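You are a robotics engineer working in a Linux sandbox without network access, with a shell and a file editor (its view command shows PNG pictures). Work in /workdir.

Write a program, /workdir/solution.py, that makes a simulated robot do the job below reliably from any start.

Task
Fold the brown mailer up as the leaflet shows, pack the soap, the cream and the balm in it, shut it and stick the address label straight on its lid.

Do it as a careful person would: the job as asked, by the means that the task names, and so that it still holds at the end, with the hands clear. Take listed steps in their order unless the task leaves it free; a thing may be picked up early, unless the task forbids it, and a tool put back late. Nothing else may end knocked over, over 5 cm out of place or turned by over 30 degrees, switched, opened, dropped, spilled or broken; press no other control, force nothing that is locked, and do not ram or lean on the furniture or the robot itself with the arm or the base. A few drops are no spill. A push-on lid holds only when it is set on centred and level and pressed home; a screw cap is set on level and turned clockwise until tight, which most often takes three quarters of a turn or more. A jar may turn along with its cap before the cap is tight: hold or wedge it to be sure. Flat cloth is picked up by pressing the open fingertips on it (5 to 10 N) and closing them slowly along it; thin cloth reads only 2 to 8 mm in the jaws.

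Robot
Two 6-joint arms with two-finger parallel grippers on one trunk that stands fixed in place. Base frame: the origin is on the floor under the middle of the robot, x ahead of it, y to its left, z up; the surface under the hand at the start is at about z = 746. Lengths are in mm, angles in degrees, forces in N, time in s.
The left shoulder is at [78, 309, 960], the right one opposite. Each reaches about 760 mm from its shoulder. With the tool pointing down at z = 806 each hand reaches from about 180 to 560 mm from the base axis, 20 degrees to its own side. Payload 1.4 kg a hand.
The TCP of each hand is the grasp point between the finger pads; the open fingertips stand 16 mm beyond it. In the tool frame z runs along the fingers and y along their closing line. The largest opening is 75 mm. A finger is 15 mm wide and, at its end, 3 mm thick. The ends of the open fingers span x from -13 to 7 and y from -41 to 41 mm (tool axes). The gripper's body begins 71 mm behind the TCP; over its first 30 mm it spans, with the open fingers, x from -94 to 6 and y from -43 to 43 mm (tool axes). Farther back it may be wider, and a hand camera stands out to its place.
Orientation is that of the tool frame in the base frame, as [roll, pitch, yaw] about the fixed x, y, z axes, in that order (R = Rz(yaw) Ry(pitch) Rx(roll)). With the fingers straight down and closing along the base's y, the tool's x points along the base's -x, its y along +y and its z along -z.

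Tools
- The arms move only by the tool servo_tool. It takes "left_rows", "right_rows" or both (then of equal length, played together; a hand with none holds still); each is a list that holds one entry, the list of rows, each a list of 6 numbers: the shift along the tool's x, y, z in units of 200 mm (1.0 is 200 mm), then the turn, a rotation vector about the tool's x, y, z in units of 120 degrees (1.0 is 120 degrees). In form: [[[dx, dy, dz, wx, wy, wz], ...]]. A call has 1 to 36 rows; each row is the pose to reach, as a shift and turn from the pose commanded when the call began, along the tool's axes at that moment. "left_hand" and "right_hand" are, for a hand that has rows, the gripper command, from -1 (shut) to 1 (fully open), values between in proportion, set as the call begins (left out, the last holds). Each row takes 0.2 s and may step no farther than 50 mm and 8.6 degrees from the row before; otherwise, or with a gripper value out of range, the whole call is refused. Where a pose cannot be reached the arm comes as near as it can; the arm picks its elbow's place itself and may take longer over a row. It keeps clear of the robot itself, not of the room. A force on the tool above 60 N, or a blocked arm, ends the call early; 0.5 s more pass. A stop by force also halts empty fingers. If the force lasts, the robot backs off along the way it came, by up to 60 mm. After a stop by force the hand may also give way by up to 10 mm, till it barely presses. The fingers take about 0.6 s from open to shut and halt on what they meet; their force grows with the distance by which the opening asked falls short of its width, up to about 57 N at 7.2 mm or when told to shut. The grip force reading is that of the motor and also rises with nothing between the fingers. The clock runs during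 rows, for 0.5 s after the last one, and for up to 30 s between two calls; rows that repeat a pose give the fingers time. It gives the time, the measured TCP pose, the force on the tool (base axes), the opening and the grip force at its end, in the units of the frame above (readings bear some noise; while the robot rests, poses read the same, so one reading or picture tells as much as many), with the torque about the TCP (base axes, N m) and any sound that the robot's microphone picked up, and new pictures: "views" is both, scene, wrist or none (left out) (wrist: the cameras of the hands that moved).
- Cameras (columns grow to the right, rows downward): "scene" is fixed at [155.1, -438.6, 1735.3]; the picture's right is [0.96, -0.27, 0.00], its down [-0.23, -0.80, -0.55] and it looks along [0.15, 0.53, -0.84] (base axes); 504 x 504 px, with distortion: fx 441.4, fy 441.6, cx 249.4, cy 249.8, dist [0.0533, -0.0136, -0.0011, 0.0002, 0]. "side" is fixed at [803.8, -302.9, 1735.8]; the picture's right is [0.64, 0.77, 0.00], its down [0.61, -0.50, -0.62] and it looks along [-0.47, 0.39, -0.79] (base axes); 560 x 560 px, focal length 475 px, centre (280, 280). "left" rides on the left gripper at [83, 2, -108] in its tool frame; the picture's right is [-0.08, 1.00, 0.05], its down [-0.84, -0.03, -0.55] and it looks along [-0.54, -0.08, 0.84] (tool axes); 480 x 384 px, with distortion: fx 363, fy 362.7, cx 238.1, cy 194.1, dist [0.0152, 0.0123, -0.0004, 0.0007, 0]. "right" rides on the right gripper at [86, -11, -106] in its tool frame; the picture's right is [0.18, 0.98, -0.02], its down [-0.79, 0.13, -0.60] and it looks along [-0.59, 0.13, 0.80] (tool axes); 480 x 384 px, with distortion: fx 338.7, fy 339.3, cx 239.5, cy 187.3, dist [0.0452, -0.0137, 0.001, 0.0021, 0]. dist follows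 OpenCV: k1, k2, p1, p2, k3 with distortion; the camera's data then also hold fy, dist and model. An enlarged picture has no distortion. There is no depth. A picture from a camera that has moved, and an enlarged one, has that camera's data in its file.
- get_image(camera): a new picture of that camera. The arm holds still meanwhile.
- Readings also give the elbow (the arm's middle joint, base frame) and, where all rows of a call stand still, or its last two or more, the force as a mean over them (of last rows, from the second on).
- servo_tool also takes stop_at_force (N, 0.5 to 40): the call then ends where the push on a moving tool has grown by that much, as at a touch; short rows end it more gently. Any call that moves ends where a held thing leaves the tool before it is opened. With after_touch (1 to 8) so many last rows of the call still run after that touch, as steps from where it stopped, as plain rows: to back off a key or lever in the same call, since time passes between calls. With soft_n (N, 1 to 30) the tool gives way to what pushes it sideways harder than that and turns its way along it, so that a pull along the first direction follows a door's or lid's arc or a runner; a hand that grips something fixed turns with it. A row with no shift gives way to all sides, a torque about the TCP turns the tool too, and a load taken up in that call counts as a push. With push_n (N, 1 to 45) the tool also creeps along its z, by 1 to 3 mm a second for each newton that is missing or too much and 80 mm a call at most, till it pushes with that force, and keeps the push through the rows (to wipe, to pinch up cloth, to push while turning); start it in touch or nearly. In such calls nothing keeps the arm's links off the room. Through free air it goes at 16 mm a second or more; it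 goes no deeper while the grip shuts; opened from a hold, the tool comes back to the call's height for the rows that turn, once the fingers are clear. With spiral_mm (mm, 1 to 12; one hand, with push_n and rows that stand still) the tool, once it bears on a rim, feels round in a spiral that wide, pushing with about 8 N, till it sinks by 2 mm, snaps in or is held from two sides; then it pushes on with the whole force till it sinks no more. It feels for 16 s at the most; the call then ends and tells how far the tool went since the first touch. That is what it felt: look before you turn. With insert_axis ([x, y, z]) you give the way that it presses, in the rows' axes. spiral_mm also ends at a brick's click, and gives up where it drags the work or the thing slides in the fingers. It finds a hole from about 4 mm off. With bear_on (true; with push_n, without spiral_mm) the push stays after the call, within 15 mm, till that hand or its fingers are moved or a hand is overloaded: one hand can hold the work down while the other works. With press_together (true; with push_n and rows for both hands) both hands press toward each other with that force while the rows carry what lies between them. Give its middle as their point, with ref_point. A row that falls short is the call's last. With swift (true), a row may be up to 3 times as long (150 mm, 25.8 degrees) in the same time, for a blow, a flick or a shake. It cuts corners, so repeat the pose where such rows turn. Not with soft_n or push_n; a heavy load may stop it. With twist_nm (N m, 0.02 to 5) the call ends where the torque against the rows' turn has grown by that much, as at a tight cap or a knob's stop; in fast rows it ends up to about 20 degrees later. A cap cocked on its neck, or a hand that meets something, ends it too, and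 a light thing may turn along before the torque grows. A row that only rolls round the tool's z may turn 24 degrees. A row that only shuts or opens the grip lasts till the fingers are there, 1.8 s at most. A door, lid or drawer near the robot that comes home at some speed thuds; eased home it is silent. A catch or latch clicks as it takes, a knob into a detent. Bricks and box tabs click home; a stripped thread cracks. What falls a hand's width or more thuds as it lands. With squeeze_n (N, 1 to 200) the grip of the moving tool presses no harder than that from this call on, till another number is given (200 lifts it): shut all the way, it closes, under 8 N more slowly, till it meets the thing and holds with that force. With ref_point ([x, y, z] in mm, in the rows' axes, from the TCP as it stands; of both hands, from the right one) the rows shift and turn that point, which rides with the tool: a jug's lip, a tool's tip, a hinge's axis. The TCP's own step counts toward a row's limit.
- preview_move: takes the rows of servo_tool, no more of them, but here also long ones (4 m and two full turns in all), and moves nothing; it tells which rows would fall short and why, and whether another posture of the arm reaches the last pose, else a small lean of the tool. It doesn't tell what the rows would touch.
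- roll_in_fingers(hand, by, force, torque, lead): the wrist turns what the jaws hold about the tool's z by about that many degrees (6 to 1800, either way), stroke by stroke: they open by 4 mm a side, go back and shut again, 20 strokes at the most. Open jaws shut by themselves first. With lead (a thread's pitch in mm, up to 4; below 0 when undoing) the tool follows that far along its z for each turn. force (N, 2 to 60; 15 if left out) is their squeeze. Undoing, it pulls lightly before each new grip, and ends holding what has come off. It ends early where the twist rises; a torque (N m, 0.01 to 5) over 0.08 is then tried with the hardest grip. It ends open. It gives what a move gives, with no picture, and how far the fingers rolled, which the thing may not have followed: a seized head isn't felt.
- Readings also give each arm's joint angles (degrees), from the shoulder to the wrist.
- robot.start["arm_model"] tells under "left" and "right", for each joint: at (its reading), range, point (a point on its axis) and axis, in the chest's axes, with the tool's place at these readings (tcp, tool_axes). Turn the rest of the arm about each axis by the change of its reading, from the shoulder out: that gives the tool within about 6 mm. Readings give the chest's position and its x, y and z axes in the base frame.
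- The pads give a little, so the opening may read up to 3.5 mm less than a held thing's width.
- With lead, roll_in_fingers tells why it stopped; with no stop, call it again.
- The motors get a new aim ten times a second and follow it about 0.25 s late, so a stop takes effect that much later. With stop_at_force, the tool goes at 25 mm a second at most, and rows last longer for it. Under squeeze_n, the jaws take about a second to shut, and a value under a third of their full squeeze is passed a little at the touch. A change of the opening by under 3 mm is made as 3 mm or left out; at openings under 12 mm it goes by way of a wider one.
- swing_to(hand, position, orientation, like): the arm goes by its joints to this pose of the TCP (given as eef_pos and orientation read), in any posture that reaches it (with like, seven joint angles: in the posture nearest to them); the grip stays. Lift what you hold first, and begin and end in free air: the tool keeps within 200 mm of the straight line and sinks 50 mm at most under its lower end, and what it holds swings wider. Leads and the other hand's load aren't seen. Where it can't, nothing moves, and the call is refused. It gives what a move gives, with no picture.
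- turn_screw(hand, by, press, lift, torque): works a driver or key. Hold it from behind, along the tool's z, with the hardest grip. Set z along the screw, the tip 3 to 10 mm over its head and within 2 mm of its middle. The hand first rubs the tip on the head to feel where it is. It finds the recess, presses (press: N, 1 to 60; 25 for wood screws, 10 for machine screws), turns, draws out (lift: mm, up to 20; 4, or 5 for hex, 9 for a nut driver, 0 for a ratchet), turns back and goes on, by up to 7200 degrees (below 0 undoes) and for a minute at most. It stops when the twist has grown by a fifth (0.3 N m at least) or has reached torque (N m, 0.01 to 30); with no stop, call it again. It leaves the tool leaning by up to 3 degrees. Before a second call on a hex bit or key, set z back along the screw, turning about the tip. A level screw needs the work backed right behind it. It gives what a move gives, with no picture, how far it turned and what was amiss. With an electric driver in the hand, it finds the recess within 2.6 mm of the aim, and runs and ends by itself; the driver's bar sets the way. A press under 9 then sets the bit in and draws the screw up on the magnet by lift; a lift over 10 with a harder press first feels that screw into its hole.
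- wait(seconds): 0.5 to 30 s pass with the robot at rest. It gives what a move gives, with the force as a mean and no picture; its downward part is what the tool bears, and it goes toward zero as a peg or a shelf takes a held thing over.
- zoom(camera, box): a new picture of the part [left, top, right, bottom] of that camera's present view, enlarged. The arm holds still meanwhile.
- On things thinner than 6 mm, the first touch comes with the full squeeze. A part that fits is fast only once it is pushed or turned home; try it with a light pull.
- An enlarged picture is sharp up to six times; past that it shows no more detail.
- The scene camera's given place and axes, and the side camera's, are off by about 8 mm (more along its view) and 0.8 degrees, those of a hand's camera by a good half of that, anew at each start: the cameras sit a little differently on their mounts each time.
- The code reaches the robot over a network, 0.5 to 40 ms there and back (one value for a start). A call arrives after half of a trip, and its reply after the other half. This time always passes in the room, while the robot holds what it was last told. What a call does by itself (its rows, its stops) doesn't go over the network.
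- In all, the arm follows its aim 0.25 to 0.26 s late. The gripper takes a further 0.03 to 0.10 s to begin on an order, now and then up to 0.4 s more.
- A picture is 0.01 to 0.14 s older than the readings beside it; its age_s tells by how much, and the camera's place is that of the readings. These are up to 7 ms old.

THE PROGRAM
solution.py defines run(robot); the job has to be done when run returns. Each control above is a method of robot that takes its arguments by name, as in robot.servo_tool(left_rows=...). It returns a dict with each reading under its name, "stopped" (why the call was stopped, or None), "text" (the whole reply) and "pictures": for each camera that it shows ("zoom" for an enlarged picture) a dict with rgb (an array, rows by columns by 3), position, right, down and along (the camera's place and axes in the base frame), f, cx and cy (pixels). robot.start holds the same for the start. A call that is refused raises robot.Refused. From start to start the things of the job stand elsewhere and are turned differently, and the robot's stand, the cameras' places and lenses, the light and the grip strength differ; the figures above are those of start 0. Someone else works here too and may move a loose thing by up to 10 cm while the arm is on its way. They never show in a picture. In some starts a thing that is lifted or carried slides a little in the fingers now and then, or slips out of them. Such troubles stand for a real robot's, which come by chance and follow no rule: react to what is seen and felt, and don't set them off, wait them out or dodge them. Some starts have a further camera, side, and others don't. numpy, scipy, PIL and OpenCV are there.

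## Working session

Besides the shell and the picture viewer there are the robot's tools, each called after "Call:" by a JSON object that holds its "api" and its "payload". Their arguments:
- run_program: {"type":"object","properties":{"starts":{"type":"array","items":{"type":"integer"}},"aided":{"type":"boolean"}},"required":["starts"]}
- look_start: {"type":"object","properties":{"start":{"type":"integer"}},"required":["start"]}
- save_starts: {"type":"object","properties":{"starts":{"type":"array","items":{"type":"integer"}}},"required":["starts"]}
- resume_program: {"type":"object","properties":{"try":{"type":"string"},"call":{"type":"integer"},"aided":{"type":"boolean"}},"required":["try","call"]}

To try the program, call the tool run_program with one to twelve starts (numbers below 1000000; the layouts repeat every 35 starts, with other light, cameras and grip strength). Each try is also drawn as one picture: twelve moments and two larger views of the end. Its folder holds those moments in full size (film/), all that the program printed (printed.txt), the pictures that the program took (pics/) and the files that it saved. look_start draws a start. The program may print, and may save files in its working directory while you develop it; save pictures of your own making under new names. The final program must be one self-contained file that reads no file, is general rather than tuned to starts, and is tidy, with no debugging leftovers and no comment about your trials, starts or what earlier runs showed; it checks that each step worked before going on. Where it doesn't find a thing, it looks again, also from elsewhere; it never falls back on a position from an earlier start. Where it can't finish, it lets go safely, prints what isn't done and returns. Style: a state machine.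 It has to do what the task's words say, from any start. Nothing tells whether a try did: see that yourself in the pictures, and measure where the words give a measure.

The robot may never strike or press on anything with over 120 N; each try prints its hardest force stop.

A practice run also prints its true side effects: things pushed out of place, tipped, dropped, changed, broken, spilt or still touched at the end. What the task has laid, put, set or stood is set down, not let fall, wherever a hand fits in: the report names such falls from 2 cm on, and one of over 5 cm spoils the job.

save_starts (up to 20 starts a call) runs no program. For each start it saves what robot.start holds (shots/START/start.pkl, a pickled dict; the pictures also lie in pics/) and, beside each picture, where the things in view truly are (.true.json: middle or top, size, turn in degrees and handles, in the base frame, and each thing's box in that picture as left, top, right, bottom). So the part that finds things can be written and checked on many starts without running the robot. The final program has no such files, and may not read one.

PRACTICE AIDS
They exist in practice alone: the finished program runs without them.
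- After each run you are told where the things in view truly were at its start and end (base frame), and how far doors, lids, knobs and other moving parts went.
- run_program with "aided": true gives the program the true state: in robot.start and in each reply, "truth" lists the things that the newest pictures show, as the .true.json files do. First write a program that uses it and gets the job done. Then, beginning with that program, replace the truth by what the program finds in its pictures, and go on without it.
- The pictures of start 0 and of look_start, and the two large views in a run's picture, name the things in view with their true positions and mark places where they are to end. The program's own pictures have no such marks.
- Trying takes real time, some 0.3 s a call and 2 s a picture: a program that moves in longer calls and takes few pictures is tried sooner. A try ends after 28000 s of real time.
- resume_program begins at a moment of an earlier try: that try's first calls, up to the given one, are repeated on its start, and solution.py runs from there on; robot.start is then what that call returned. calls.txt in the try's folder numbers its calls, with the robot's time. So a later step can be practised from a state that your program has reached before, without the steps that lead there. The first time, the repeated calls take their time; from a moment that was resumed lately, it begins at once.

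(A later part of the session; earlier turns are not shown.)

```bash
cd /workdir && cat src/h_walls.py src/i_sides.py; for e in e15 e16 e17; do echo "== $e"; cat exp/$e.py; done
```

```text
from f_moves import *  # DEV


# ---------------------------------------------------------------- front and back walls, ears

OVERBEND, SET_AT = 140.0, 150.0


class WallFolder(Mover):
    """Card springs back by about two fifths, so each crease is held far beyond square until it sets."""

    def flap_rim(self, side, u, outer=0.0, roll=0.0):
        angles = {side + " outer": outer, side + " top": roll / 2, side + " inner": roll / 2}
        return self.rim(side + " inner", (u, SIGN[side] * INNER_END), SIGN[side] * 90, angles)

    def pry(self, hand):
        """Get a fingertip under the side flap: rub its edge up a little, then slide in along the table."""
        arm, way, opening = self.arms[hand], SIGN[hand], 50
        rim, spot = self.flap_rim(hand, -2), vec(0, way * opening / 2, TIP[2])
        inward = -rim[:3, 1]

        def at(out, up, tilt):
            return fork(rim, way, opening, tilt, 0, out, up + 1.9 * math.sin(math.radians(tilt)))

        def table():
            self.rig.press(hand, -3 * EZ, 2)
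            return apply(arm.pose, spot)[2] - apply(arm.goal, spot)[2] + 0.3

        self.go(hand, at(5, 22, 12), opening, [at(5, 0, 12)], 40)
        z = table()
        steps = ([(5, 0.6, 0, 0)] * 2 + [(3, 0.6, 0, 0), (1, 0.6, 1, 0)] + [(-0.5, 0.6, 2, 0)] * 2
                 + [(-0.5, 0, 2.5, -4)] * 2 + [(-0.5, 0, 4.5, -1)] * 2 + [(-0.5, k, 4.5, 0.3) for k in (3, 6, 9, 12, 12)])
        self.rig.play({hand: [at(out, z + up, 12) for out, up, _, _ in steps]}, None,
                      {hand: [push * inward + lift * EZ for _, _, push, lift in steps]})
        st(self, "rubbed", hand, spot)  # TRACE
        self.rig.line(hand, [at(6, 11, 12), at(6, 8, 45), at(6, 0, 45)], 50)
        z = table()
        self.rig.play({hand: [at(out, z, 45) for out in (6, 4, 2, 0, -2, -4, -6, -7)]}, None,
                      {hand: [0 * inward, inward, 2 * inward - 0.3 * EZ]})
        st(self, "wedged", hand, spot)  # TRACE

    def tipping(self, angle):
        return self.panel("bottom", {"bottom": angle}) @ inv(self.place)

    def tip_up(self):
        """Take the left flap and swing the blank up round its front crease, so that the lid leaves the table."""
        hand, swing = "left", 65

        def grasp(roll, lean, opening=THICK):
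            return fork(self.flap_rim(hand, 28, 0, roll), 1, opening, 90, lean, depth=24)

        roll, lean = self.choose(
            hand, [(abs(r - 60) / 200 + abs(b) / 100, (r, b)) for r in range(40, 91, 10) for b in range(-10, 31, 10)],
            [(lambda r, b, a=a: self.tipping(a) @ grasp(r, b), {}, THICK) for a in (0, 20, 40, swing)], mate=False)
        self.pry(hand)
        self.rig.line(hand, [fork(self.flap_rim(hand, -2), 1, 50, 48, 0, -18, 9),
                             shifted(grasp(40, lean, 50), -9 * EZ)], 40)
        st(self, "under", hand)  # TRACE
        self.rig.play({hand: [shifted(grasp(40, lean, w), -k * EZ)
                              for w, k in ((34, 9), (18, 9), (3, 8), (3, 4), (3, 0))]}, {hand: 0})
        st(self, "gripped", hand)  # TRACE
        if self.arms[hand].opening < 1:
            raise Failure("the side flap did not come off the table")
        self.rig.line(hand, [grasp(r, lean) for r in np.arange(40, roll + 1, 10)], 50)
        self.lift_off("right", 12)
        self.hold("right", -88, -45, 18, [{}, {"bottom": swing, "front": swing}])
        self.rig.line(hand, [self.tipping(a) @ grasp(roll, lean) for a in np.arange(5, swing + 1, 5)], 60)
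        st(self, "swung", hand)  # TRACE
        self.rig.call("wait", seconds=6)
        self.rig.line(hand, [self.tipping(a) @ grasp(roll, lean) for a in np.arange(swing - 5, 24, -5)], 60)
        self.rig.grip(hand, 30)
        self.rig.line(hand, [self.arms[hand].goal @ frame(p=(0, 0, -50))])
        st(self, "released", hand)  # TRACE

    def behind(self, panel, point, changes, off=0.0):
        """A stop on the outer face of a panel, in the shape that the mailer has after these changes."""
        angles = self.shape(changes)
        place, normal = self.face(panel, (*point, -off), angles)
        return Stop(place, -normal, angles)

    def raise_back(self):
        """Prop the lid on the left fingers, press the bottom down and swing the back wall upright."""
        stops = [self.behind("lid", (138, 78), {"left wing": 40})] + [
            self.behind("lid", (150, 78), {"bottom": 0, "back": a, "left wing": w})
            for a, w in ((44, 40), (62, 20), (80, 0), (98, 0))]
        poses = self.plan("left", stops, mate=False)
        low = shifted(poses[0], -10 * EZ)
        self.go("left", shifted(low, 80 * self.place[:3, 1]), 0, [low, shifted(low, 6 * EZ)])
        self.lift_off("right", 12)
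        self.hold("right", -15, 25, 26, [{"bottom": 0, "back": a} for a in (90, 100)])
        self.shove("left", poses[1:], [-2.5 * s.normal for s in stops[1:]], 35)
        st(self, "raised", "left")  # TRACE
        self.rig.call("wait", seconds=6)
        self.rig.line("left", poses[-2:0:-1], 80)
        self.lift_off("right", 12)
        st(self, "let go", "left")  # TRACE

    def crease(self, hand, panel, point, shapes, force, seconds, rest):
        """Push on a panel's outer face so that the mailer goes through these shapes, and ease back to one of them."""
        stops = [self.behind(panel, point, a, 10 * (i == 0)) for i, a in enumerate(shapes)]
        poses = self.plan(hand, stops)
        self.go(hand, poses[0], 0)
        self.shove(hand, poses, [-force * s.normal * min(1, i / 3) for i, s in enumerate(stops)], 35)
        st(self, panel, hand)  # TRACE
        self.rig.call("wait", seconds=seconds)
        self.rig.line(hand, poses[rest:-1][::-1], 45)
        st(self, panel, hand)  # TRACE

    def square_back(self, hand):
        self.crease(hand, "lid", (175, SIGN[hand] * 70), [{"back": self.angles["back"]}, {"back": 91}], 2.5, 0.5, 0)
        self.angles["back"] = 88

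    def bear_down(self, hand, wall, spot=TIP):
        """Press a wall on over while its ears give way, and keep it there until its crease has set."""
        arm, force = self.arms[hand], 20.0
        push = unit(self.panel(wall, {wall: OVERBEND})[:3, 2] - 2.2 * EZ)
        for _ in range(8):
            self.rig.press(hand, force * push, 5)
            u, _, z = apply(inv(self.place) @ arm.pose, spot)
            along = DEPTH + (u if wall == "front" else -u)
            angle = 180 - math.degrees(math.atan2(z - 5, along))
            st(self, f"{wall} {force:.0f} N {angle:.0f}", hand)  # TRACE
            force = np.clip(force + np.clip(1.3 * (SET_AT - angle), -7, 5) - 1.5, 5, 30)
        self.rig.press(hand, 3 * push, 3)
        self.angles.update({wall: 88, f"left {wall} ear": -14, f"right {wall} ear": -14})

    def set_back(self):
        self.hold("right", 0, -188, 36, [{"back": a} for a in range(70, 145, 8)], 72)
        now = self.angles["back"]
        steps = np.linspace(now, OVERBEND - 4, 1 + math.ceil((OVERBEND - now) / 25))
        stops = [self.behind("lid", (144, 72), {"back": a}, 9 * (a == now)) for a in steps]
        stops += [self.behind("lid", (128, 55), {"back": OVERBEND}), self.behind("back", (113, 35), {"back": OVERBEND + 4})]
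        stops[-1].lean = 15
        poses = self.plan("left", stops)
        self.go("left", poses[0], 0)
        self.shove("left", poses, [-s.normal * 4 * min(1, (s.angles["back"] - now) / 90) for s in stops], 35)
        st(self, "back", "left")  # TRACE
        self.bear_down("left", "back")
        self.rig.line("left", poses[max(0, np.searchsorted(steps, 82) - 1):-1][::-1], 80)
        st(self, "back", "left")  # TRACE

    def set_front(self):
        """Carry the front wall's edge up on an open finger, then push it on over with the fingertip."""
        hand, opening = "left", 26
        crease = self.rim("bottom", (-DEPTH, 26), 180)
        steps = [self.angles["front"] - 8] + [a for a in range(40, 146, 15) if a > self.angles["front"] + 5]

        def at(way, tilt, lean, angle, out=0.0):
            edge = 62.6 * vec(math.cos(math.radians(angle)), math.sin(math.radians(angle))) + (0, MID)
            slope = math.radians(max(angle, 90 - tilt))
            tip = edge - 11 * vec(math.cos(slope), math.sin(slope))
            return fork(crease, way, opening, tilt, lean, tip[0] + MID + out, max(tip[1], 5))

        pick = self.choose(
            hand, [(abs(t - 20) / 40 + abs(b) / 100, (w, t, b)) for w in (1, -1) for t in (8, 14, 20) for b in (-20, 0, 20)],
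            [(lambda w, t, b, a=a: at(w, t, b, a, 6), self.shape({"front": 0}), opening) for a in (steps[0], 90, 145)])
        first = at(*pick, steps[0], 6)
        self.go(hand, shifted(first, 40 * EZ), opening, [first])
        poses = [at(*pick, a) for a in steps]
        self.shove(hand, poses, [max(0, a - 25) / 24 * self.panel("front", {"front": a})[:3, 2] for a in steps], 11)
        st(self, "front", hand)  # TRACE
        self.bear_down(hand, "front", vec(0, pick[0] * opening / 2, TIP[2]))
        self.rig.line(hand, [at(*pick, a) for a in (130, 110, 90, 70)] + [shifted(at(*pick, 70), 30 * EZ)], 80)
        st(self, "front", hand)  # TRACE

    def fold_ear(self, side, wall):
        """The push is low on the ear, so that it hardly tips the wall that carries it."""
        ear, end = f"{side} {wall} ear", 157
        now, upright = self.angles.get(ear, 0.0), self.angles[wall]
        steps = np.linspace(now, end, 1 + math.ceil((end - now) / 24))
        sunk = min(upright, 76) if wall == "back" else upright
        shapes = [{ear: a, wall: np.interp(a, (90, end), (upright, sunk))} for a in steps]
        point = (70 if wall == "back" else -68, SIGN[side] * 139)
        self.crease(side, ear, point, shapes, 2.0, 8, max(0, np.searchsorted(steps, 86) - 1))
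        self.angles.update({ear: 93, wall: sunk})
from h_walls import *  # DEV


# ---------------------------------------------------------------- the double side walls

def polar(length, angle):
    return length * vec(math.cos(math.radians(angle)), math.sin(math.radians(angle)))


def heading_of(pose):
    return math.degrees(math.atan2(pose[1, 0], pose[0, 0]))


def on_flap(outer, roll, along):
    """How far out from the side crease, and how high, a point on the inner wall's outer face is."""
    return (polar(TOP_AT - WIDTH, outer) + polar(INNER_AT - TOP_AT, outer + roll / 2) + polar(along, outer + roll)
            + polar(MID, outer + roll - 90) + (0, MID))


class SideFolder(WallFolder):

    def take_front(self, hand, shapes=()):
        """Grip the front wall from above. That squares it, and the box then goes with this hand."""
        s, opening = SIGN[hand], 44
        upright = self.shape({"front": 90})

        def at(way, lean, v):
            return fork(self.rim("front", (-DEPTH - HEIGHT, s * v), 180, upright), way, THICK, 90, lean, depth=28)

        options = [(w, b, v) for w in (1, -1) for b in range(-40, 41, 10) for v in (24, 40, 56)]
        centres, radii, _ = body_spheres(self.arms[hand], [at(*o) for o in options], 0)
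        across = (radii - s * apply(inv(self.place), centres)[..., 1]).max(1)
        pose = at(*self.choose(hand, list(zip(across / 80, options)),
                               [(at, {**upright, **a}, opening) for a in shapes or [{}]], False, ["front"]))
        self.go(hand, shifted(pose, 45 * EZ), opening, [pose])
        self.rig.grip(hand, 0)
        st(self, "took", hand)  # TRACE
        if not 1 < self.arms[hand].opening < 5:
            raise Failure("the front wall is not in the fingers")
        self.rig.press(hand, -12 * EZ)
        slip = gap(self.place, self.arms[hand].pose)[:3] - gap(self.place, pose)[:3]
        self.angles, self.grasp = upright, shifted(inv(self.place) @ pose, slip * EY)
        self.follow(hand)

    def follow(self, hand):
        """The box stands where the hand that grips it has got to."""
        pose = self.arms[hand].pose
        turn = placed(0, 0, heading_of(pose @ inv(self.grasp)))
        self.place = shifted(turn, (pose[:3, 3] - apply(turn, self.grasp[:3, 3])) * vec(1, 1, 0))

    def carry(self, hand, place):
        """Slide the held box to another place."""
        self.shove(hand, [place @ self.grasp] * 2, [np.zeros(3), -8 * EZ], 50)
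        self.follow(hand)

    def lean_front(self, hand, angle):
        """Swing the gripped front wall round its crease."""
        poses = [self.panel("front", {"front": a}) @ inv(self.panel("front")) @ self.place @ self.grasp
                 for a in np.linspace(self.angles["front"], angle, 4)[1:]]
        self.shove(hand, poses, [-8 * EZ] * 3, 40)
        self.angles["front"], self.grasp = angle, inv(self.place) @ poses[-1]
        self.follow(hand)

    def heel(self, hand, angle):
        """Roll the held box so that its flap on the far side from this hand leaves the table."""
        pose = self.place @ hinge(vec(0, SIGN[hand] * WIDTH, 0), -SIGN[hand] * EX, angle) @ self.grasp
        self.shove(hand, [pose, pose], [np.zeros(3), -12 * EZ * (angle == 0)], 40)
        if angle == 0:
            self.follow(hand)

    def raise_flap(self, hand):
        """Carry the side flap up by its edge until the outer wall stands and the inner wall leans in."""
        s, opening = SIGN[hand], 30
        crease = self.rim("bottom", (-2, s * WIDTH), s * 90)
        length = INNER_END - INNER_AT

        def at(lean, outer, roll):
            tilt = np.interp(outer, (10, 90), (40, 25))
            tip = on_flap(outer, roll, length) - polar(15, max(outer + roll, 90 - tilt))
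            return fork(crease, s, opening, tilt, -s * lean * min(1, outer / 60), tip[0], max(tip[1], 4))

        steps = ((10, 8), (25, 12), (45, 16), (65, 22), (82, 32), (92, 50), (94, 75))
        lean, = self.choose(hand, [(b / 200, (b,)) for b in range(0, 41, 5)],
                            [(lambda b, k=k: at(b, *k), self.angles, opening) for k in steps[2::2]])
        self.go(hand, fork(crease, s, 50, 40, 0, 180, 75), 50)
        self.heel(other(hand), 12)
        st(self, "heeled", other(hand))  # TRACE
        self.rig.line(hand, [fork(crease, s, 50, 40, 0, *tip) for tip in ((150, 56), (108, 38))], 50)
        self.heel(other(hand), 0)
        crease = self.rim("bottom", (-2, s * WIDTH), s * 90)
        st(self, "under", hand)  # TRACE
        self.shove(hand, [at(lean, *k) for k in steps[1:]], [crease[:3, :3] @ vec(0, *polar(1, sum(k) + 90)) for k in steps[1:]],
                   60, opening)
        st(self, "flap up", hand)  # TRACE
        self.rig.call("wait", seconds=5)
        self.rig.line(hand, [at(lean, *k) for k in ((85, 55), (65, 40), (45, 28), (32, 22))], 80)
        st(self, "flap eased", hand)  # TRACE

    def roll_flap(self, hand):
        """One finger rolls the inner wall over the ears, the other backs the outer wall; then they pinch."""
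        s, wide = SIGN[hand], 62
        crease = self.rim("bottom", (28, s * WIDTH), s * 90)
        outer, roll = self.angles[hand + " outer"], self.angles[hand + " top"] + self.angles[hand + " inner"]

        def over(lean, outer, roll, tilt, off=0.0):
            tip = on_flap(outer, roll, 38) + polar(off + 1, outer + roll - 90) + polar(wide, -tilt)
            less = np.interp(outer + roll, (80, 200), (lean - 22, 0))
            return shifted(fork(crease, s, wide, tilt, s * (less - lean), *tip), -1.2 * less * self.place[:3, 0])

        def astride(lean, opening, height, tilt):
            return fork(crease, s, opening, tilt, -s * lean, MID, height)

        steep = np.clip(112 - outer - roll, 20, 50)
        steps = [(outer, roll, steep, 10), ((outer + 85) / 2, roll + 8, steep), (86, 55, 22), (92, 80, 20), (92, 108, 15)]
        lean, = self.choose(hand, [(b / 50, (b,)) for b in (44, 48)],
                            [(lambda b: over(b, *steps[0]), self.angles, wide),
                             (lambda b: over(b, *steps[-1]), self.angles, wide),
                             (lambda b: astride(b, 12, 25, 0), self.angles, 30)],
                            skip=[n for n in PANELS if n.startswith(hand) and "wing" not in n])
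        self.go(hand, over(lean, *steps[0]), wide)
        self.shove(hand, [over(lean, *k) for k in steps[1:]],
                   [crease[:3, :3] @ vec(0, *polar(1 + k[1] / 40, k[0] + k[1] + 90)) for k in steps[1:]], 45)
        st(self, "over", hand)  # TRACE
        for opening, height, tilt in ((52, 38, 6), (36, 30, 2), (20, 28, 0)):
            self.shove(hand, [astride(lean, opening, height, tilt)] * 2, [-1.5 * EZ] * 2, 50, opening)
            st(self, "pinch", hand)  # TRACE
        self.rig.play({hand: [astride(lean, 9, 26, 0)] * 5}, {hand: 0})
        st(self, "shut", hand); note(self.rig.heard)  # TRACE
        touch = 66 - 79 * math.cos(math.radians(lean)) + 6.5 * math.sin(math.radians(lean))
        if "click" not in self.rig.heard:
            self.rig.grip(hand, 0, squeeze_n=9)
            for force in (14, 26):
                self.shove(hand, [astride(lean, 9, touch, 0)] * 3, [-force * EZ] * 3, 30)
                st(self, "press", hand); note(self.rig.heard)  # TRACE
            self.rig.grip(hand, 0, squeeze_n=200)
        self.rig.heard = ""
        self.rig.grip(hand, 24)
        st(self, "open", hand)  # TRACE
        self.rig.grip(hand, 0)
        self.angles.update({f"{hand} {part}": 90.0 for part in ("outer", "top", "inner", "front ear", "back ear")})

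    def let_go(self, hand, opening=36, height=55):
        self.rig.grip(hand, opening, 2)
        self.rig.line(hand, [shifted(self.arms[hand].goal, height * EZ)])
== e15
def main(robot):
    job=revive(SideFolder,robot); rig=job.rig; true_obstacles(job)
    true_look(job)
    job.set_back(); true_look(job)
    job.set_front(); true_look(job); checkpoint(job,'walls')
    for w in ('back','front'): job.fold_ear('left',w); true_look(job)
    job.lift_off('right',40)
    job.take_front('left',[{'back':88}]); job.carry('left',placed(390,40,0)); true_look(job); checkpoint(job,'held')
    for w in ('back','front'): job.fold_ear('right',w); true_look(job)
    job.square_back('right'); true_look(job); checkpoint(job,'ears')
    job.raise_flap('right'); job.angles.update({'right outer':40,'right top':25,'right inner':8}); true_look(job); checkpoint(job,'flap up')
    job.roll_flap('right'); note(rig.heard); job.park('right'); snap(job,130,at=(0,-60,40)); checkpoint(job,'rolled')
== e16
def main(robot):
    job=revive(SideFolder,robot); rig=job.rig; true_obstacles(job)
    job.roll_flap('right'); job.follow('left'); job.grasp=inv(job.place)@job.arms['right'].pose; job.let_go('left'); true_look(job); checkpoint(job,'right done')
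    job.carry('right',placed(390,-30,0))
    job.raise_flap('left'); job.angles.update({'left outer':40,'left top':25,'left inner':8}); true_look(job); checkpoint(job,'flap up')
    job.roll_flap('left'); job.let_go('right'); job.let_go('left'); job.park('right'); job.park('left'); snap(job,130,at=(0,0,60)); true_look(job); checkpoint(job,'rolled')
== e17
def main(robot):
    job=revive(Closer,robot); rig=job.rig; true_obstacles(job); rig.heard=''
    job.take_side('right'); true_look(job)
    job.turn_wing('left'); true_look(job); job.pinch_wing('left'); true_look(job); checkpoint(job,'left wing')
    job.take_side('left'); job.let_go('right'); true_look(job)
    job.turn_wing('right'); true_look(job); job.pinch_wing('right'); true_look(job); checkpoint(job,'wings')
    snap(job,130,at=(0,0,60))
```

```bash
cd /workdir && python3 - <<'E'
import re
s=open('src/k_lid.py').read()
s=s.replace('''        backstop, = self.plan(mate, [self.behind("back", (106, 0), {})])
        self.go(mate, shifted(backstop, 15 * ahead), 0, [backstop], 40)
''','''        clear, backstop = self.plan(mate, [self.behind("back", (106, -s * v), {}, off) for v, off in ((30, 12), (0, 0))])
        self.go(mate, clear, 0, [backstop], 40)
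''')
s=s.replace("self.rig.line(mate, [shifted(backstop, 20 * ahead)])","self.rig.line(mate, [clear])")
s=s.replace("self.rig.line(mate, [self.arms[mate].goal @ frame(p=(0, 0, -60))])\n        self.angles.update(tuck=76","out = self.arms[mate].goal @ frame(p=(0, 0, -60))\n        self.rig.line(mate, [out, shifted(out, -50 * s * self.place[:3, 1])])\n        self.angles.update(tuck=76")
open('src/k_lid.py','w').write(s)
E
tools/bm e18 052_start31/ck_257.pkl 31 30
```

```text
[258 0s] choose right (30,) [0. 0.]
[264 9s] plan left ['74/66/144', '74/66/144'] [0.  0.4]
[278 27s]  TRUE 
[279 28s]  TRUE 
[283 32s] TRUE 
[284 32s] TRUE 
[285 32s] TRUE 
[290 40s] == CHECKPOINT shut TRUE 
[290 40s] wall 1 cpu 2
```

Call:
{"api": "resume_program", "payload": {"try": "052_start31", "call": 257, "aided": true}}

```text
start 31: the program ran to its end; ended at 625 s after 33 calls; force stops 0; side effects: none; picture: runs/057_start31/film.png
truly, at the start (base frame, mm): brown mailer middle [376.0, -38.0, 746.0], turned -91.0 degrees; soap middle [579.0, 367.0, 759.0], turned -118.0 degrees; brown mailer inside top [380.0, -38.0, 747.0], turned -91.0 degrees; cream middle [484.0, 358.0, 760.0], turned 49.0 degrees; balm middle [420.0, 368.0, 759.0], turned -140.0 degrees; address label middle [374.0, -398.0, 819.0], turned -81.0 degrees; label feeder middle [399.0, -394.0, 782.0], turned -81.0 degrees; teal t-shirt middle [297.0, -599.0, 781.0], its own corners (two of the hem, then the upper outer ends) [[291.0, -678.0, 746.0], [285.0, -605.0, 746.0], [393.0, -556.0, 745.0], [210.0, -647.0, 745.0]], the middle of its top edge [315.0, -516.0, 749.0], 19% lying open; brown mailer right inner wall middle [374.0, -237.0, 746.0], turned to 0.0 degrees (shut 90.0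, open 0.0); brown mailer right wall top middle [374.0, -203.0, 746.0], turned to 0.0 degrees (shut 90.0, open 0.0); washcloth middle [508.0, -575.0, 766.0], its own corners [[493.0, -622.0, 747.0], [571.0, -539.0, 747.0], [474.0, -552.0, 784.0], [410.0, -638.0, 747.0]], 28% lying open; brown mailer right front ear middle [288.0, -157.0, 746.0], turned to -0.0 degrees (shut 90.0, open 0.0); brown mailer right outer wall middle [375.0, -168.0, 746.0], turned to -0.0 degrees (shut 90.0, open 0.0); order board middle [484.0, 379.0, 747.0], turned -88.0 degrees; brown mailer right back ear middle [462.0, -159.0, 746.0], turned to 0.0 degrees (shut 90.0, open 0.0); left drawer of the table middle [431.0, 290.0, 649.0], slid to 0.0 (shut 0.0, open 310.0)
truly, at the end (base frame, mm): brown mailer middle [409.0, -29.0, 746.0], turned -126.0 degrees; soap middle [579.0, 367.0, 759.0], turned -118.0 degrees; brown mailer inside top [412.0, -32.0, 747.0], turned -126.0 degrees; cream middle [484.0, 358.0, 760.0], turned 49.0 degrees; balm middle [420.0, 368.0, 759.0], turned -140.0 degrees; address label middle [374.0, -398.0, 819.0], turned -81.0 degrees; label feeder middle [399.0, -394.0, 782.0], turned -81.0 degrees; teal t-shirt middle [297.0, -599.0, 781.0], its own corners (two of the hem, then the upper outer ends) [[291.0, -678.0, 746.0], [285.0, -605.0, 746.0], [393.0, -556.0, 745.0], [210.0, -647.0, 745.0]], the middle of its top edge [315.0, -516.0, 749.0], 19% lying open; order board middle [484.0, 379.0, 747.0], turned -88.0 degrees; brown mailer right lid wing middle [386.0, -120.0, 865.0], turned to 90.2 degrees (shut 90.0, open 0.0); washcloth middle [508.0, -575.0, 766.0], its own corners [[493.0, -622.0, 747.0], [571.0, -539.0, 747.0], [474.0, -552.0, 784.0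], [410.0, -638.0, 747.0]], 28% lying open; brown mailer right wall top middle [353.0, -107.0, 809.0], turned to 86.0 degrees (shut 90.0, open 0.0); right drawer of the table middle [392.0, -309.0, 649.0], slid to 0.0 (shut 0.0, open 310.0); brown mailer right outer wall middle [351.0, -109.0, 778.0], turned to 89.6 degrees (shut 90.0, open 0.0); brown mailer right inner wall middle [355.0, -104.0, 778.0], turned to 93.3 degrees (shut 90.0, open 0.0); brown mailer tuck flap middle [437.0, -50.0, 933.0], turned to 58.8 degrees (shut 90.0, open 0.0)
truly, parts that move: brown mailer right inner wall turns from 90 (shut) to 0 (open) degrees: 0 at the start, 0 to 93.3 on the way, 93.3 at the end; brown mailer right wall top turns from 90 (shut) to 0 (open) degrees: 0 at the start, 0 to 86.1 on the way, 86 at the end; brown mailer right front ear turns from 90 (shut) to 0 (open) degrees: -0 at the start, -0 to -0 on the way, -0 at the end; brown mailer right outer wall turns from 90 (shut) to 0 (open) degrees: -0 at the start, -0 to 89.6 on the way, 89.6 at the end; brown mailer right back ear turns from 90 (shut) to 0 (open) degrees: 0 at the start, 0 to 89.5 on the way, 89.5 at the end; left drawer of the table slides from 0 (shut) to 310 (open) mm: 0 at the start, 0 to 0 on the way, 0 at the end; brown mailer left front ear turns from 90 (shut) to 0 (open) degrees: 89.5 at the start, 89.5 to 90 on the way, 89.5 at the end; brown mailer left wall top turns from 90 (shut) to 0 (open) degrees: 80.9 at the start, 80.9 to 82.2 on the way, 82.2 at the end
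```

```bash
cd /workdir && tools/n | cut -c1-260; python3 tools/show.py -c 3 -s 400
```

```text
[258 556s] look [0. 0. 0.] Lfront ear=90 Linner=100 Llid wing=92 Louter=90 Ltop=81 Rlid wing=90 back=90 box[389, -25, 746] yaw-1 tilt0 front=90 tuck flap=44
[258 556s] choose right (30,) [0. 0.]
[260 561s] guide [ 0. 0.3 -0.1] r at [ 34.3 -1.3 192.2] err [ 0.6 -1.3 -1.7] F [2.7 1.2 2.2] w 44.10 lid=8 tuck flap=53
[261 562s] guide [-0. 0.7 -0.7] r at [ 31.9 -1.3 187.1] err [ 1.8 -1.3 0.4] F [2.2 0.1 3.3] w 44.10 tuck flap=62
[262 562s] guide [-0.4 0.6 -0.2] r at [ 29.9 -1.3 180.2] err [ 1.8 -1.3 0.5] F [3.2 0.4 4.5] w 44.10 tuck flap=74
[264 565s] plan left ['74/66/144', '74/66/144'] [0. 0.4]
[266 572s] swing 90 5 [-0.4 -0.8 2.5] 4.7 r at [ 22.9 -2.5 173.6] err [ 0.2 -2.5 4.1] F [1. 0.4 6. ] w 44.10 Linner=97 Llid wing=109 Rinner=93 box[403, -57, 746] yaw-46 tilt0 lid=11 tuck flap=81
[267 572s] swing 104 6 [ 0.6 0.8 -0.3] 3.6 r at [ 24.7 -2.9 171.9] err [-3.9 -2.9 13.4] F [-5.1 -3.5 5.3] w 43.70 Llid wing=111 tuck flap=84
[268 573s] swing 114 10 [ 0.2 1.6 -2.5] -1.6 r at [ 42.7 9.1 162.5] err [13.2 9.1 14.3] F [-0.7 0.7 5. ] w 44.10 Rtop=86 box[406, -59, 746] yaw-46 tilt0 lid=6 tuck flap=103
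[269 574s] swing 118 20 [-1.3 -1.2 1.4] -1.5 r at [ 16.7 7.4 130.6] err [ 4.4 7.4 -4.7] F [-2.6 0.7 0.8] w 44.10 Llid wing=99 box[406, -62, 746] yaw-46 tilt0 lid=2 tuck flap=111
[270 576s] swing 118 30 [-1.7 -1.9 2.3] -0.2 r at [ 2.3 2.2 125.4] err [2.6 2.2 2.2] F [3.7 2.7 1.1] w 44.10 Llid wing=94 box[407, -64, 746] yaw-46 tilt0 lid=1 tuck flap=106
[271 576s] swing 118 40 [-1.8 -1.1 1.3] -0.4 r at [ -3.3 -1.3 115.8] err [ 4.8 -1.3 3.1] F [0.9 2.7 2.4] w 44.10 Llid wing=92 box[407, -65, 746] yaw-46 tilt0 tuck flap=97
[272 578s] swing 118 49 [-2. -0.2 1.3] -0.7 r at [-14.4 -7.5 97.1] err [ 0.5 -7.5 -4.8] F [ 4.6 2. -1.4] w 44.10 box[408, -66, 746] yaw-46 tilt0 tuck flap=59
[273 578s] swing 118 57 [-1.9 0.4 0.7] -1.0 r at [-17.1 -1.6 93. ] err [ 2.2 -1.6 1.5] F [ 3.3 2.3 -1.1] w 44.10 
[274 579s] swing 118 65 [-2.5 -0.1 1.8] -1.1 r at [-20.1 0.7 80.9] err [2.4 0.7 0.3] F [0.5 0.5 1. ] w 44.10 
[275 580s] swing 118 72 [-1.4 0.7 -0.3] -0.1 r at [-21.1 2.6 75.6] err [3.9 2.6 4.7] F [ 0.4 -1.6 -2.6] w 44.10 box[408, -65, 746] yaw-46 tilt0
[276 582s] rolled r at [-38.2 -10.3 59.8] err [-11. -10.3 -12.6] F [-1.5 0.2 -2.9] w 44.10 
[277 583s] opened r at [-48.9 -10. 54.7] err [-11.4 -10. -12.6] F [-0.6 -1. 1.3] w 64.00 
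[278 584s] pressed r at [-53.3 -15.5 39.4] err [-13.4 -15.5 -15.7] F [-0.6 -1.1 1.5] w 64.00 
[278 584s] lid=-1
[279 585s] pressed r at [-56.3 -19.1 33.1] err [-16.5 -19.1 -22. ] F [0.8 1.9 3.9] w 64.40 box[405, -66, 746] yaw-46 tilt0
[279 585s] lid=-1
[283 594s] off r at [-40. 0.6 125. ] err [-0.1 0.6 -0.1] F [-0.5 -1.4 -2.2] w 64.00 box[411, -58, 746] yaw-42 tilt0
[283 594s] lid=-1 tuck flap=59
[284 605s] lid=-1 tuck flap=59
[285 615s] lid=-1 tuck flap=59
[286 616s] look [ 22.7 -32.6 -41. ] 
[290 625s] == CHECKPOINT shut Router=90 box[409, -29, 746] yaw-36 tilt0
[290 625s] wall 102 cpu 1
/workdir/runs/057_start31 2
```

View /workdir/view/a.png

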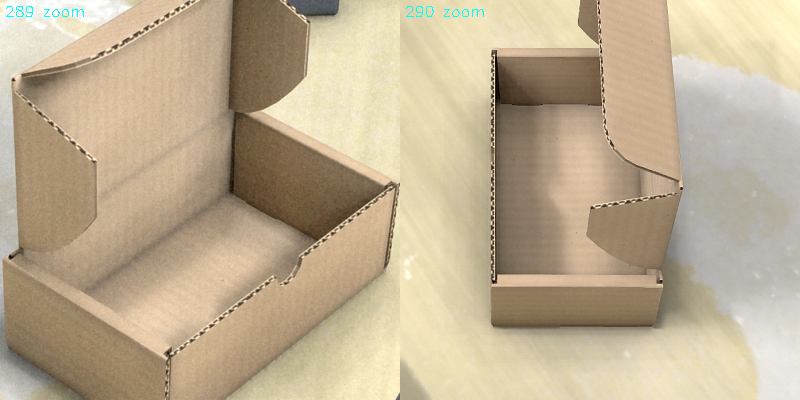

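```bash
cd /workdir && python3 - <<'E'
s=open('src/e_survey.py').read()
old=s[s.index('    def room(self'):s.index('        for height, back in')]
new='''    def room(self, hand, poses, opening=0.0):
        """Per pose, the room (mm) to the table, each thing on it, the other arm and the joints' ends."""
        arm, mate = self.arms[hand], self.arms[other(hand)]
        centres, radii, margin = body_spheres(arm, poses, opening)
        theirs, their_radii, _ = body_spheres(mate, mate.pose, mate.opening)
        free = [centres[..., 2]] + [box_distance(centres, place, half) for place, half in self.boxes()]
        if self.place is not None:
            free.append(card_distance(centres, self.place, self.angles))
        return np.stack([(f - radii).min(-1) for f in free]
                        + [6 * margin, sphere_gap(centres, radii, theirs, their_radii) - 10,
                           plate_gap(arm, arm.posture(poses)[0], opening)], -1)

    def route(self, hand, target, opening):
        """Row poses through free air to the target; it goes over or round what is in the way."""
        arm = self.arms[hand]
        start = arm.goal
        ends = np.minimum(12.0, self.room(hand, [start, target], opening) - 1.5)

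        def spare(poses):
            away = np.array([np.linalg.norm(poses[:, :3, 3] - p[:3, 3], axis=1) for p in (start, target)])
            need = np.minimum(12.0, np.min(ends[:, None] + 0.1 * np.maximum(away - 60, 0)[..., None], 0))
            return (self.room(hand, poses, opening) - need).min(-1)

'''
s=s.replace(old,new).replace("self.room(hand, options) > 20","self.room(hand, options).min(-1) > 20")
open('src/e_survey.py','w').write(s)
E
grep -n "\.room(" src/*.py; tools/bm e18 052_start31/ck_257.pkl 31 30
```

```text
src/e_survey.py:43:        ends = np.minimum(12.0, self.room(hand, [start, target], opening) - 1.5)
src/e_survey.py:48:            return (self.room(hand, poses, opening) - need).min(-1)
src/e_survey.py:147:            usable = np.flatnonzero(self.room(hand, options).min(-1) > 20)
[258 0s] choose right (30,) [0. 0.]
[264 9s] plan left ['74/66/144', '74/66/144'] [0.  0.4]
[264 9s] search left 4 [[ 12.  -15.4  12.   12.   12.   12.   12.   12.  -27.7]
 [ 12.   12.   12.   12.   12.    5.8  12.   12.   12. ]]
[278 29s]  TRUE 
[279 30s]  TRUE 
[283 33s] TRUE 
[284 33s] TRUE 
[285 33s] TRUE 
[290 41s] == CHECKPOINT shut TRUE 
[290 41s] wall 2 cpu 2
```

```bash
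cd /workdir && python3 - <<'E'
s=open('src/k_lid.py').read()
s=s.replace("out = self.arms[mate].goal @ frame(p=(0, 0, -60))\n        self.rig.line(mate, [out, shifted(out, -50 * s * self.place[:3, 1])])","out = shifted(self.arms[mate].goal, 32 * EZ - 10 * ahead)\n        self.rig.line(mate, [out, shifted(out, 10 * EZ - 60 * s * self.place[:3, 1])])")
open('src/k_lid.py','w').write(s)
E
tools/bm e18 052_start31/ck_257.pkl 31 30
```

```text
[258 0s] choose right (30,) [0. 0.]
[264 9s] plan left ['74/66/144', '74/66/144'] [0.  0.4]
[264 9s] search left 3 [[12.  12.  12.  12.  12.  12.  12.  12.   6.7]
 [12.  12.  12.  12.  12.   5.8 12.  12.  12. ]]
[278 28s]  TRUE 
[279 29s]  TRUE 
[283 32s] TRUE 
[284 32s] TRUE 
[285 32s] TRUE 
[290 40s] == CHECKPOINT shut TRUE 
[290 40s] wall 1 cpu 2
```

Call:
{"api": "resume_program", "payload": {"try": "052_start31", "call": 257, "aided": true}}

```text
start 31: the program ran to its end; ended at 628 s after 33 calls; force stops 0; side effects: none; picture: runs/058_start31/film.png
truly, at the start (base frame, mm): brown mailer middle [376.0, -38.0, 746.0], turned -91.0 degrees; soap middle [579.0, 367.0, 759.0], turned -118.0 degrees; brown mailer inside top [380.0, -38.0, 747.0], turned -91.0 degrees; cream middle [484.0, 358.0, 760.0], turned 49.0 degrees; balm middle [420.0, 368.0, 759.0], turned -140.0 degrees; address label middle [374.0, -398.0, 819.0], turned -81.0 degrees; label feeder middle [399.0, -394.0, 782.0], turned -81.0 degrees; teal t-shirt middle [297.0, -599.0, 781.0], its own corners (two of the hem, then the upper outer ends) [[291.0, -678.0, 746.0], [285.0, -605.0, 746.0], [393.0, -556.0, 745.0], [210.0, -647.0, 745.0]], the middle of its top edge [315.0, -516.0, 749.0], 19% lying open; brown mailer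 right inner wall middle [374.0, -237.0, 746.0], turned to 0.0 degrees (shut 90.0, open 0.0); brown mailer right wall top middle [374.0, -203.0, 746.0], turned to 0.0 degrees (shut 90.0, open 0.0); washcloth middle [508.0, -575.0, 766.0], its own corners [[493.0, -622.0, 747.0], [571.0, -539.0, 747.0], [474.0, -552.0, 784.0], [410.0, -638.0, 747.0]], 28% lying open; brown mailer right front ear middle [288.0, -157.0, 746.0], turned to -0.0 degrees (shut 90.0, open 0.0); brown mailer right outer wall middle [375.0, -168.0, 746.0], turned to -0.0 degrees (shut 90.0, open 0.0); order board middle [484.0, 379.0, 747.0], turned -88.0 degrees; brown mailer right back ear middle [462.0, -159.0, 746.0], turned to 0.0 degrees (shut 90.0, open 0.0); left drawer of the table middle [431.0, 290.0, 649.0], slid to 0.0 (shut 0.0, open 310.0)
truly, at the end (base frame, mm): brown mailer middle [380.0, -23.0, 746.0], turned -93.0 degrees; soap middle [579.0, 367.0, 759.0], turned -118.0 degrees; cream middle [484.0, 358.0, 760.0], turned 49.0 degrees; balm middle [420.0, 368.0, 759.0], turned -140.0 degrees; address label middle [374.0, -398.0, 819.0], turned -81.0 degrees; label feeder middle [399.0, -394.0, 782.0], turned -81.0 degrees; teal t-shirt middle [297.0, -599.0, 781.0], its own corners (two of the hem, then the upper outer ends) [[291.0, -678.0, 746.0], [285.0, -605.0, 746.0], [393.0, -556.0, 745.0], [210.0, -647.0, 745.0]], the middle of its top edge [315.0, -516.0, 749.0], 19% lying open; order board middle [484.0, 379.0, 747.0], turned -88.0 degrees; washcloth middle [508.0, -575.0, 766.0], its own corners [[493.0, -622.0, 747.0], [571.0, -539.0, 747.0], [474.0, -552.0, 784.0], [410.0, -638.0, 747.0]], 28% lying open; brown mailer right lid wing middle [376.0, -110.0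, 831.0], turned to 90.4 degrees (shut 90.0, open 0.0); brown mailer right wall top middle [376.0, -119.0, 809.0], turned to 86.1 degrees (shut 90.0, open 0.0); right drawer of the table middle [392.0, -309.0, 649.0], slid to 0.0 (shut 0.0, open 310.0); brown mailer right front ear middle [344.0, -117.0, 776.0], turned to 89.6 degrees (shut 90.0, open 0.0); brown mailer right outer wall middle [376.0, -122.0, 778.0], turned to 89.6 degrees (shut 90.0, open 0.0); brown mailer right inner wall middle [376.0, -115.0, 778.0], turned to 93.3 degrees (shut 90.0, open 0.0); brown mailer left lid wing middle [384.0, 63.0, 831.0], turned to 92.0 degrees (shut 90.0, open 0.0)
truly, parts that move: brown mailer right inner wall turns from 90 (shut) to 0 (open) degrees: 0 at the start, 0 to 93.3 on the way, 93.3 at the end; brown mailer right wall top turns from 90 (shut) to 0 (open) degrees: 0 at the start, 0 to 86.1 on the way, 86.1 at the end; brown mailer right front ear turns from 90 (shut) to 0 (open) degrees: -0 at the start, -0 to 89.6 on the way, 89.6 at the end; brown mailer right outer wall turns from 90 (shut) to 0 (open) degrees: -0 at the start, -0 to 89.6 on the way, 89.6 at the end; brown mailer right back ear turns from 90 (shut) to 0 (open) degrees: 0 at the start, 0 to 0 on the way, 0 at the end; left drawer of the table slides from 0 (shut) to 310 (open) mm: 0 at the start, 0 to 0 on the way, 0 at the end; brown mailer left front ear turns from 90 (shut) to 0 (open) degrees: 89.5 at the start, 89.5 to 89.5 on the way, 89.5 at the end; brown mailer left wall top turns from 90 (shut) to 0 (open) degrees: 80.9 at the start, 80.9 to 81 on the way, 81 at the end
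```

```bash
cd /workdir && tools/n | cut -c1-260
```

```text
[258 556s] look [0. 0. 0.] Lfront ear=90 Linner=100 Llid wing=92 Louter=90 Ltop=81 Rlid wing=90 back=90 box[389, -25, 746] yaw-1 tilt0 front=90 tuck flap=44
[258 556s] choose right (30,) [0. 0.]
[260 561s] guide [ 0. 0.3 -0.1] r at [ 34.3 -1.3 192.2] err [ 0.6 -1.3 -1.7] F [2.7 1.2 2.2] w 44.10 lid=8 tuck flap=53
[261 562s] guide [-0. 0.7 -0.7] r at [ 31.9 -1.3 187.1] err [ 1.8 -1.3 0.4] F [2.2 0.1 3.3] w 44.10 tuck flap=62
[262 562s] guide [-0.4 0.6 -0.2] r at [ 29.9 -1.3 180.2] err [ 1.8 -1.3 0.5] F [3.2 0.4 4.5] w 44.10 tuck flap=74
[264 565s] plan left ['74/66/144', '74/66/144'] [0. 0.4]
[264 565s] search left 3 [[12. 12. 12. 12. 12. 12. 12. 12. 6.7]
 [12. 12. 12. 12. 12. 5.9 12. 12. 12. ]]
[266 573s] swing 90 5 [ 0.6 0.3 -1.4] -1.2 r at [ 25.2 1.1 172.9] err [-3.3 1.1 3.4] F [0.5 0.7 4.7] w 44.10 Rinner=93 Rtop=86 box[389, -20, 746] yaw-2 tilt0 lid=11 tuck flap=79
[267 574s] swing 104 6 [ 0.9 0.6 -2.3] -2.0 r at [ 26.7 1.6 160.9] err [-1.6 1.6 2.3] F [2.9 1. 5.8] w 44.10 tuck flap=100
[268 575s] swing 114 10 [ 0.5 0.6 -2.5] -2.4 r at [ 29.6 -0.1 148.1] err [ 4.9 -0.1 -0.1] F [4.1 1.7 4.4] w 44.50 lid=5 tuck flap=120
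[269 576s] swing 118 20 [-1.3 -0.8 0.4] -2.1 r at [ 21.1 1.6 134.6] err [ 8.9 1.6 -0.7] F [0.5 0.4 2.6] w 44.50 box[388, -21, 746] yaw-2 tilt0 lid=10 tuck flap=128
[270 577s] swing 118 30 [-2.3 -0.6 -0.3] -1.6 r at [ 13.6 1.9 131.4] err [13.1 1.9 8.2] F [2.4 1.6 4.1] w 44.50 box[386, -21, 746] yaw-2 tilt0 lid=14
[271 579s] swing 118 40 [-2.5 -1.5 1.3] 0.2 r at [ -1. 2.2 119.7] err [9.3 2.2 7.1] F [ 0.1 -0.6 2.5] w 44.10 box[384, -21, 746] yaw-2 tilt0 lid=26 tuck flap=131
[272 580s] swing 118 49 [-2.3 -0.4 -0.9] -0.1 r at [ -5.5 1.9 112.4] err [ 9.3 1.9 10.5] F [1.4 0.1 3.9] w 43.70 lid=32 tuck flap=132
[273 581s] swing 118 57 [-2.5 -0.3 -1.5] -1.6 r at [-10.9 2.4 100. ] err [7.2 2.4 8.5] F [0. 0.8 4.7] w 44.10 lid=43
[274 582s] swing 118 65 [-2.3 0.5 -2.5] -1.1 r at [-16.1 2.4 88.3] err [7.1 2.4 7.7] F [0.8 0.6 4.8] w 44.10 lid=53
[275 583s] swing 118 72 [-2.1 0.8 -2.5] -0.9 r at [-18.7 3.1 77.2] err [5.6 3.1 6.4] F [3.7 2.3 2.8] w 44.10 box[385, -20, 746] yaw-2 tilt0 lid=62
[276 584s] rolled r at [-22.2 3. 79.7] err [5. 3. 7.2] F [-4. -2.3 4.9] w 44.10 box[386, -20, 746] yaw-2 tilt0 lid=65 tuck flap=127
[277 585s] opened r at [-30.3 3.8 74.7] err [7.2 3.8 7.3] F [0.4 0.9 3.2] w 64.70 box[385, -21, 746] yaw-2 tilt0 tuck flap=105
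[278 587s] pressed r at [-30.6 8.8 67.5] err [ 9.3 8.8 12.4] F [-1. -0.7 7.5] w 64.00 box[386, -21, 746] yaw-2 tilt0 lid=74 tuck flap=102
[278 587s] lid=74 tuck flap=102
[279 588s] pressed r at [-31.6 8.4 65.9] err [ 8.2 8.4 10.8] F [-1.6 -1. 13. ] w 64.00 
[279 588s] lid=74 tuck flap=102
[283 597s] off r at [-39.4 0.4 125.4] err [0.5 0.4 0.3] F [ 0.8 -0.2 -1.5] w 64.00 box[387, -21, 746] yaw-2 tilt0 lid=45 tuck flap=81
[283 597s] lid=45 tuck flap=81
[284 608s] lid=45 tuck flap=81
[285 618s] lid=45 tuck flap=81
[286 619s] look [-1.2 4. -1. ] 
[290 628s] == CHECKPOINT shut Rfront ear=90 Router=90 box[380, -23, 746] yaw-3 tilt0
[290 628s] wall 108 cpu 2
```

```bash
cd /workdir && python3 - <<'E'
s=open('src/k_lid.py').read()
s=s[:s.index('    def shut_lid')]+'''    def shut_lid(self, hand):
        """Two fingertips take the corner between lid and tuck, which curls the tuck in, and swing it into the box.

        The tuck is bent no more than it must be: its spring against the front wall keeps the lid down.
        """
        s, mate, arm, opening = SIGN[hand], other(hand), self.arms[hand], 47
        ahead = self.place[:3, 0]

        def corner(lid):
            return self.rim("lid", (TUCK_AT, 0), 0, self.shape({"lid": lid}))

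        def at(lean, tuck, lid, off=0.0):
            tilt = min(92 + lid, 112)
            along = min(47, (opening * math.sin(math.radians(tilt)) - 2) / math.sin(math.radians(tuck)))
            tip = polar(along, tuck) + polar(MID + off, tuck - 90) + (0, MID) + polar(opening, -tilt)
            tip += polar(6.2 * math.sin(math.radians(lean)), 90 - tilt)
            return fork(corner(lid), s, opening, tilt, -s * lean, *tip)

        start = (self.angles["tuck"], self.angles.get("lid", 0.0), 14)
        lean, = self.choose(hand, [(b / 150, (b,)) for b in range(0, 51, 5)],
                            [(lambda b, k=k: at(b, *k), self.shape({"tuck": k[0], "lid": k[1]}), opening)
                             for k in (start, (110, 66))], False, ["tuck", "lid", "front"])
        self.go(hand, at(lean, *start), opening)
        self.guide(hand, [at(lean, a, 5) for a in (55, 66, 76)], [-0.4 * ahead - 1.8 * EZ, -2.2 * EZ, -2.6 * EZ])
        self.rig.grip(mate, 20, 2)
        out = shifted(self.arms[mate].goal, 32 * EZ - 10 * ahead)
        self.rig.line(mate, [out, shifted(out, 10 * EZ - 60 * s * self.place[:3, 1])])
        self.angles.update(tuck=76, lid=5)
        clear, backstop = self.plan(mate, [self.behind("back", (106, -s * v), {}, off) for v, off in ((30, 12), (0, 0))])
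        self.go(mate, clear, 0, [backstop], 40)
        origin, extra = self.place, np.zeros(3)
        for tuck, lid in ((88, 7), (97, 10), (100, 16), (100, 24), (101, 32), (104, 40), (107, 47), (110, 53), (110, 59), (110, 66)):
            shape = self.shape({"tuck": tuck, "lid": lid})
            on_lid = (220 - 4.2 * (47 + 108 * math.cos(math.radians(tuck)))) / 80
            push = 4.2 * self.panel("tuck", shape)[:3, 2] + on_lid * self.panel("lid", shape)[:3, 2] + extra
            path = through(arm.goal, [at(lean, tuck, lid)], 40)
            pushes = np.linspace(arm.push, push, len(path) + 1)[1:]
            self.rig.play({hand: path, mate: [backstop]}, None,
                          {hand: pushes, mate: [-0.7 * max(p @ ahead, 0) * ahead for p in pushes]})
            self.place = shifted(origin, ((self.arms[mate].tip - apply(backstop, TIP)) @ ahead) * ahead)
            extra = np.clip(extra + 0.6 * arm.lag(at(lean, tuck, lid)), -3.5, 3.5)
            st(self, f"swing {tuck} {lid} {extra} {gap(origin, self.place)[0]:.1f}", hand)  # TRACE

        def on_lid(lid, tilt, opening):
            return fork(corner(lid), s, opening, tilt, -s * lean, -32, -3)

        self.rig.play({hand: [on_lid(69, 125, 60), on_lid(71, 132, 72), on_lid(73, 139, 72)], mate: [backstop]}, {hand: 72},
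                      {hand: [-3 * EZ]})
        st(self, "opened", hand)  # TRACE
        for lid, tilt, force in ((82, 165, 4), (91, 178, 6), (93, 180, 12)):
            self.shove(hand, [on_lid(lid, tilt, 72)] * 2, [-force * EZ] * 2, 40)
            st(self, "pressed", hand); note(self.rig.heard, tr("lid", "tuck flap"))  # TRACE
        self.rig.line(mate, [clear])
        self.rig.call("wait", seconds=15)
        self.lift_off(hand, 70)
        st(self, "off", hand); note(tr("lid", "tuck flap"))  # TRACE
'''
open('src/k_lid.py','w').write(s)
E
tools/bm e18 052_start31/ck_257.pkl 31 30
```

```text
[258 0s] choose right (30,) [0. 0.]
[264 9s] plan left ['74/66/144', '74/66/144'] [0.  0.4]
[264 9s] search left 3 [[12.  12.  12.  12.  12.  12.  12.  12.   6.7]
 [12.  12.  12.  12.  12.   5.8 12.  12.  12. ]]
[277 26s]  TRUE 
[278 28s]  TRUE 
[279 29s]  TRUE 
[283 32s] TRUE 
[284 32s] TRUE 
[285 32s] TRUE 
[290 40s] == CHECKPOINT shut TRUE 
[290 40s] wall 1 cpu 2
```

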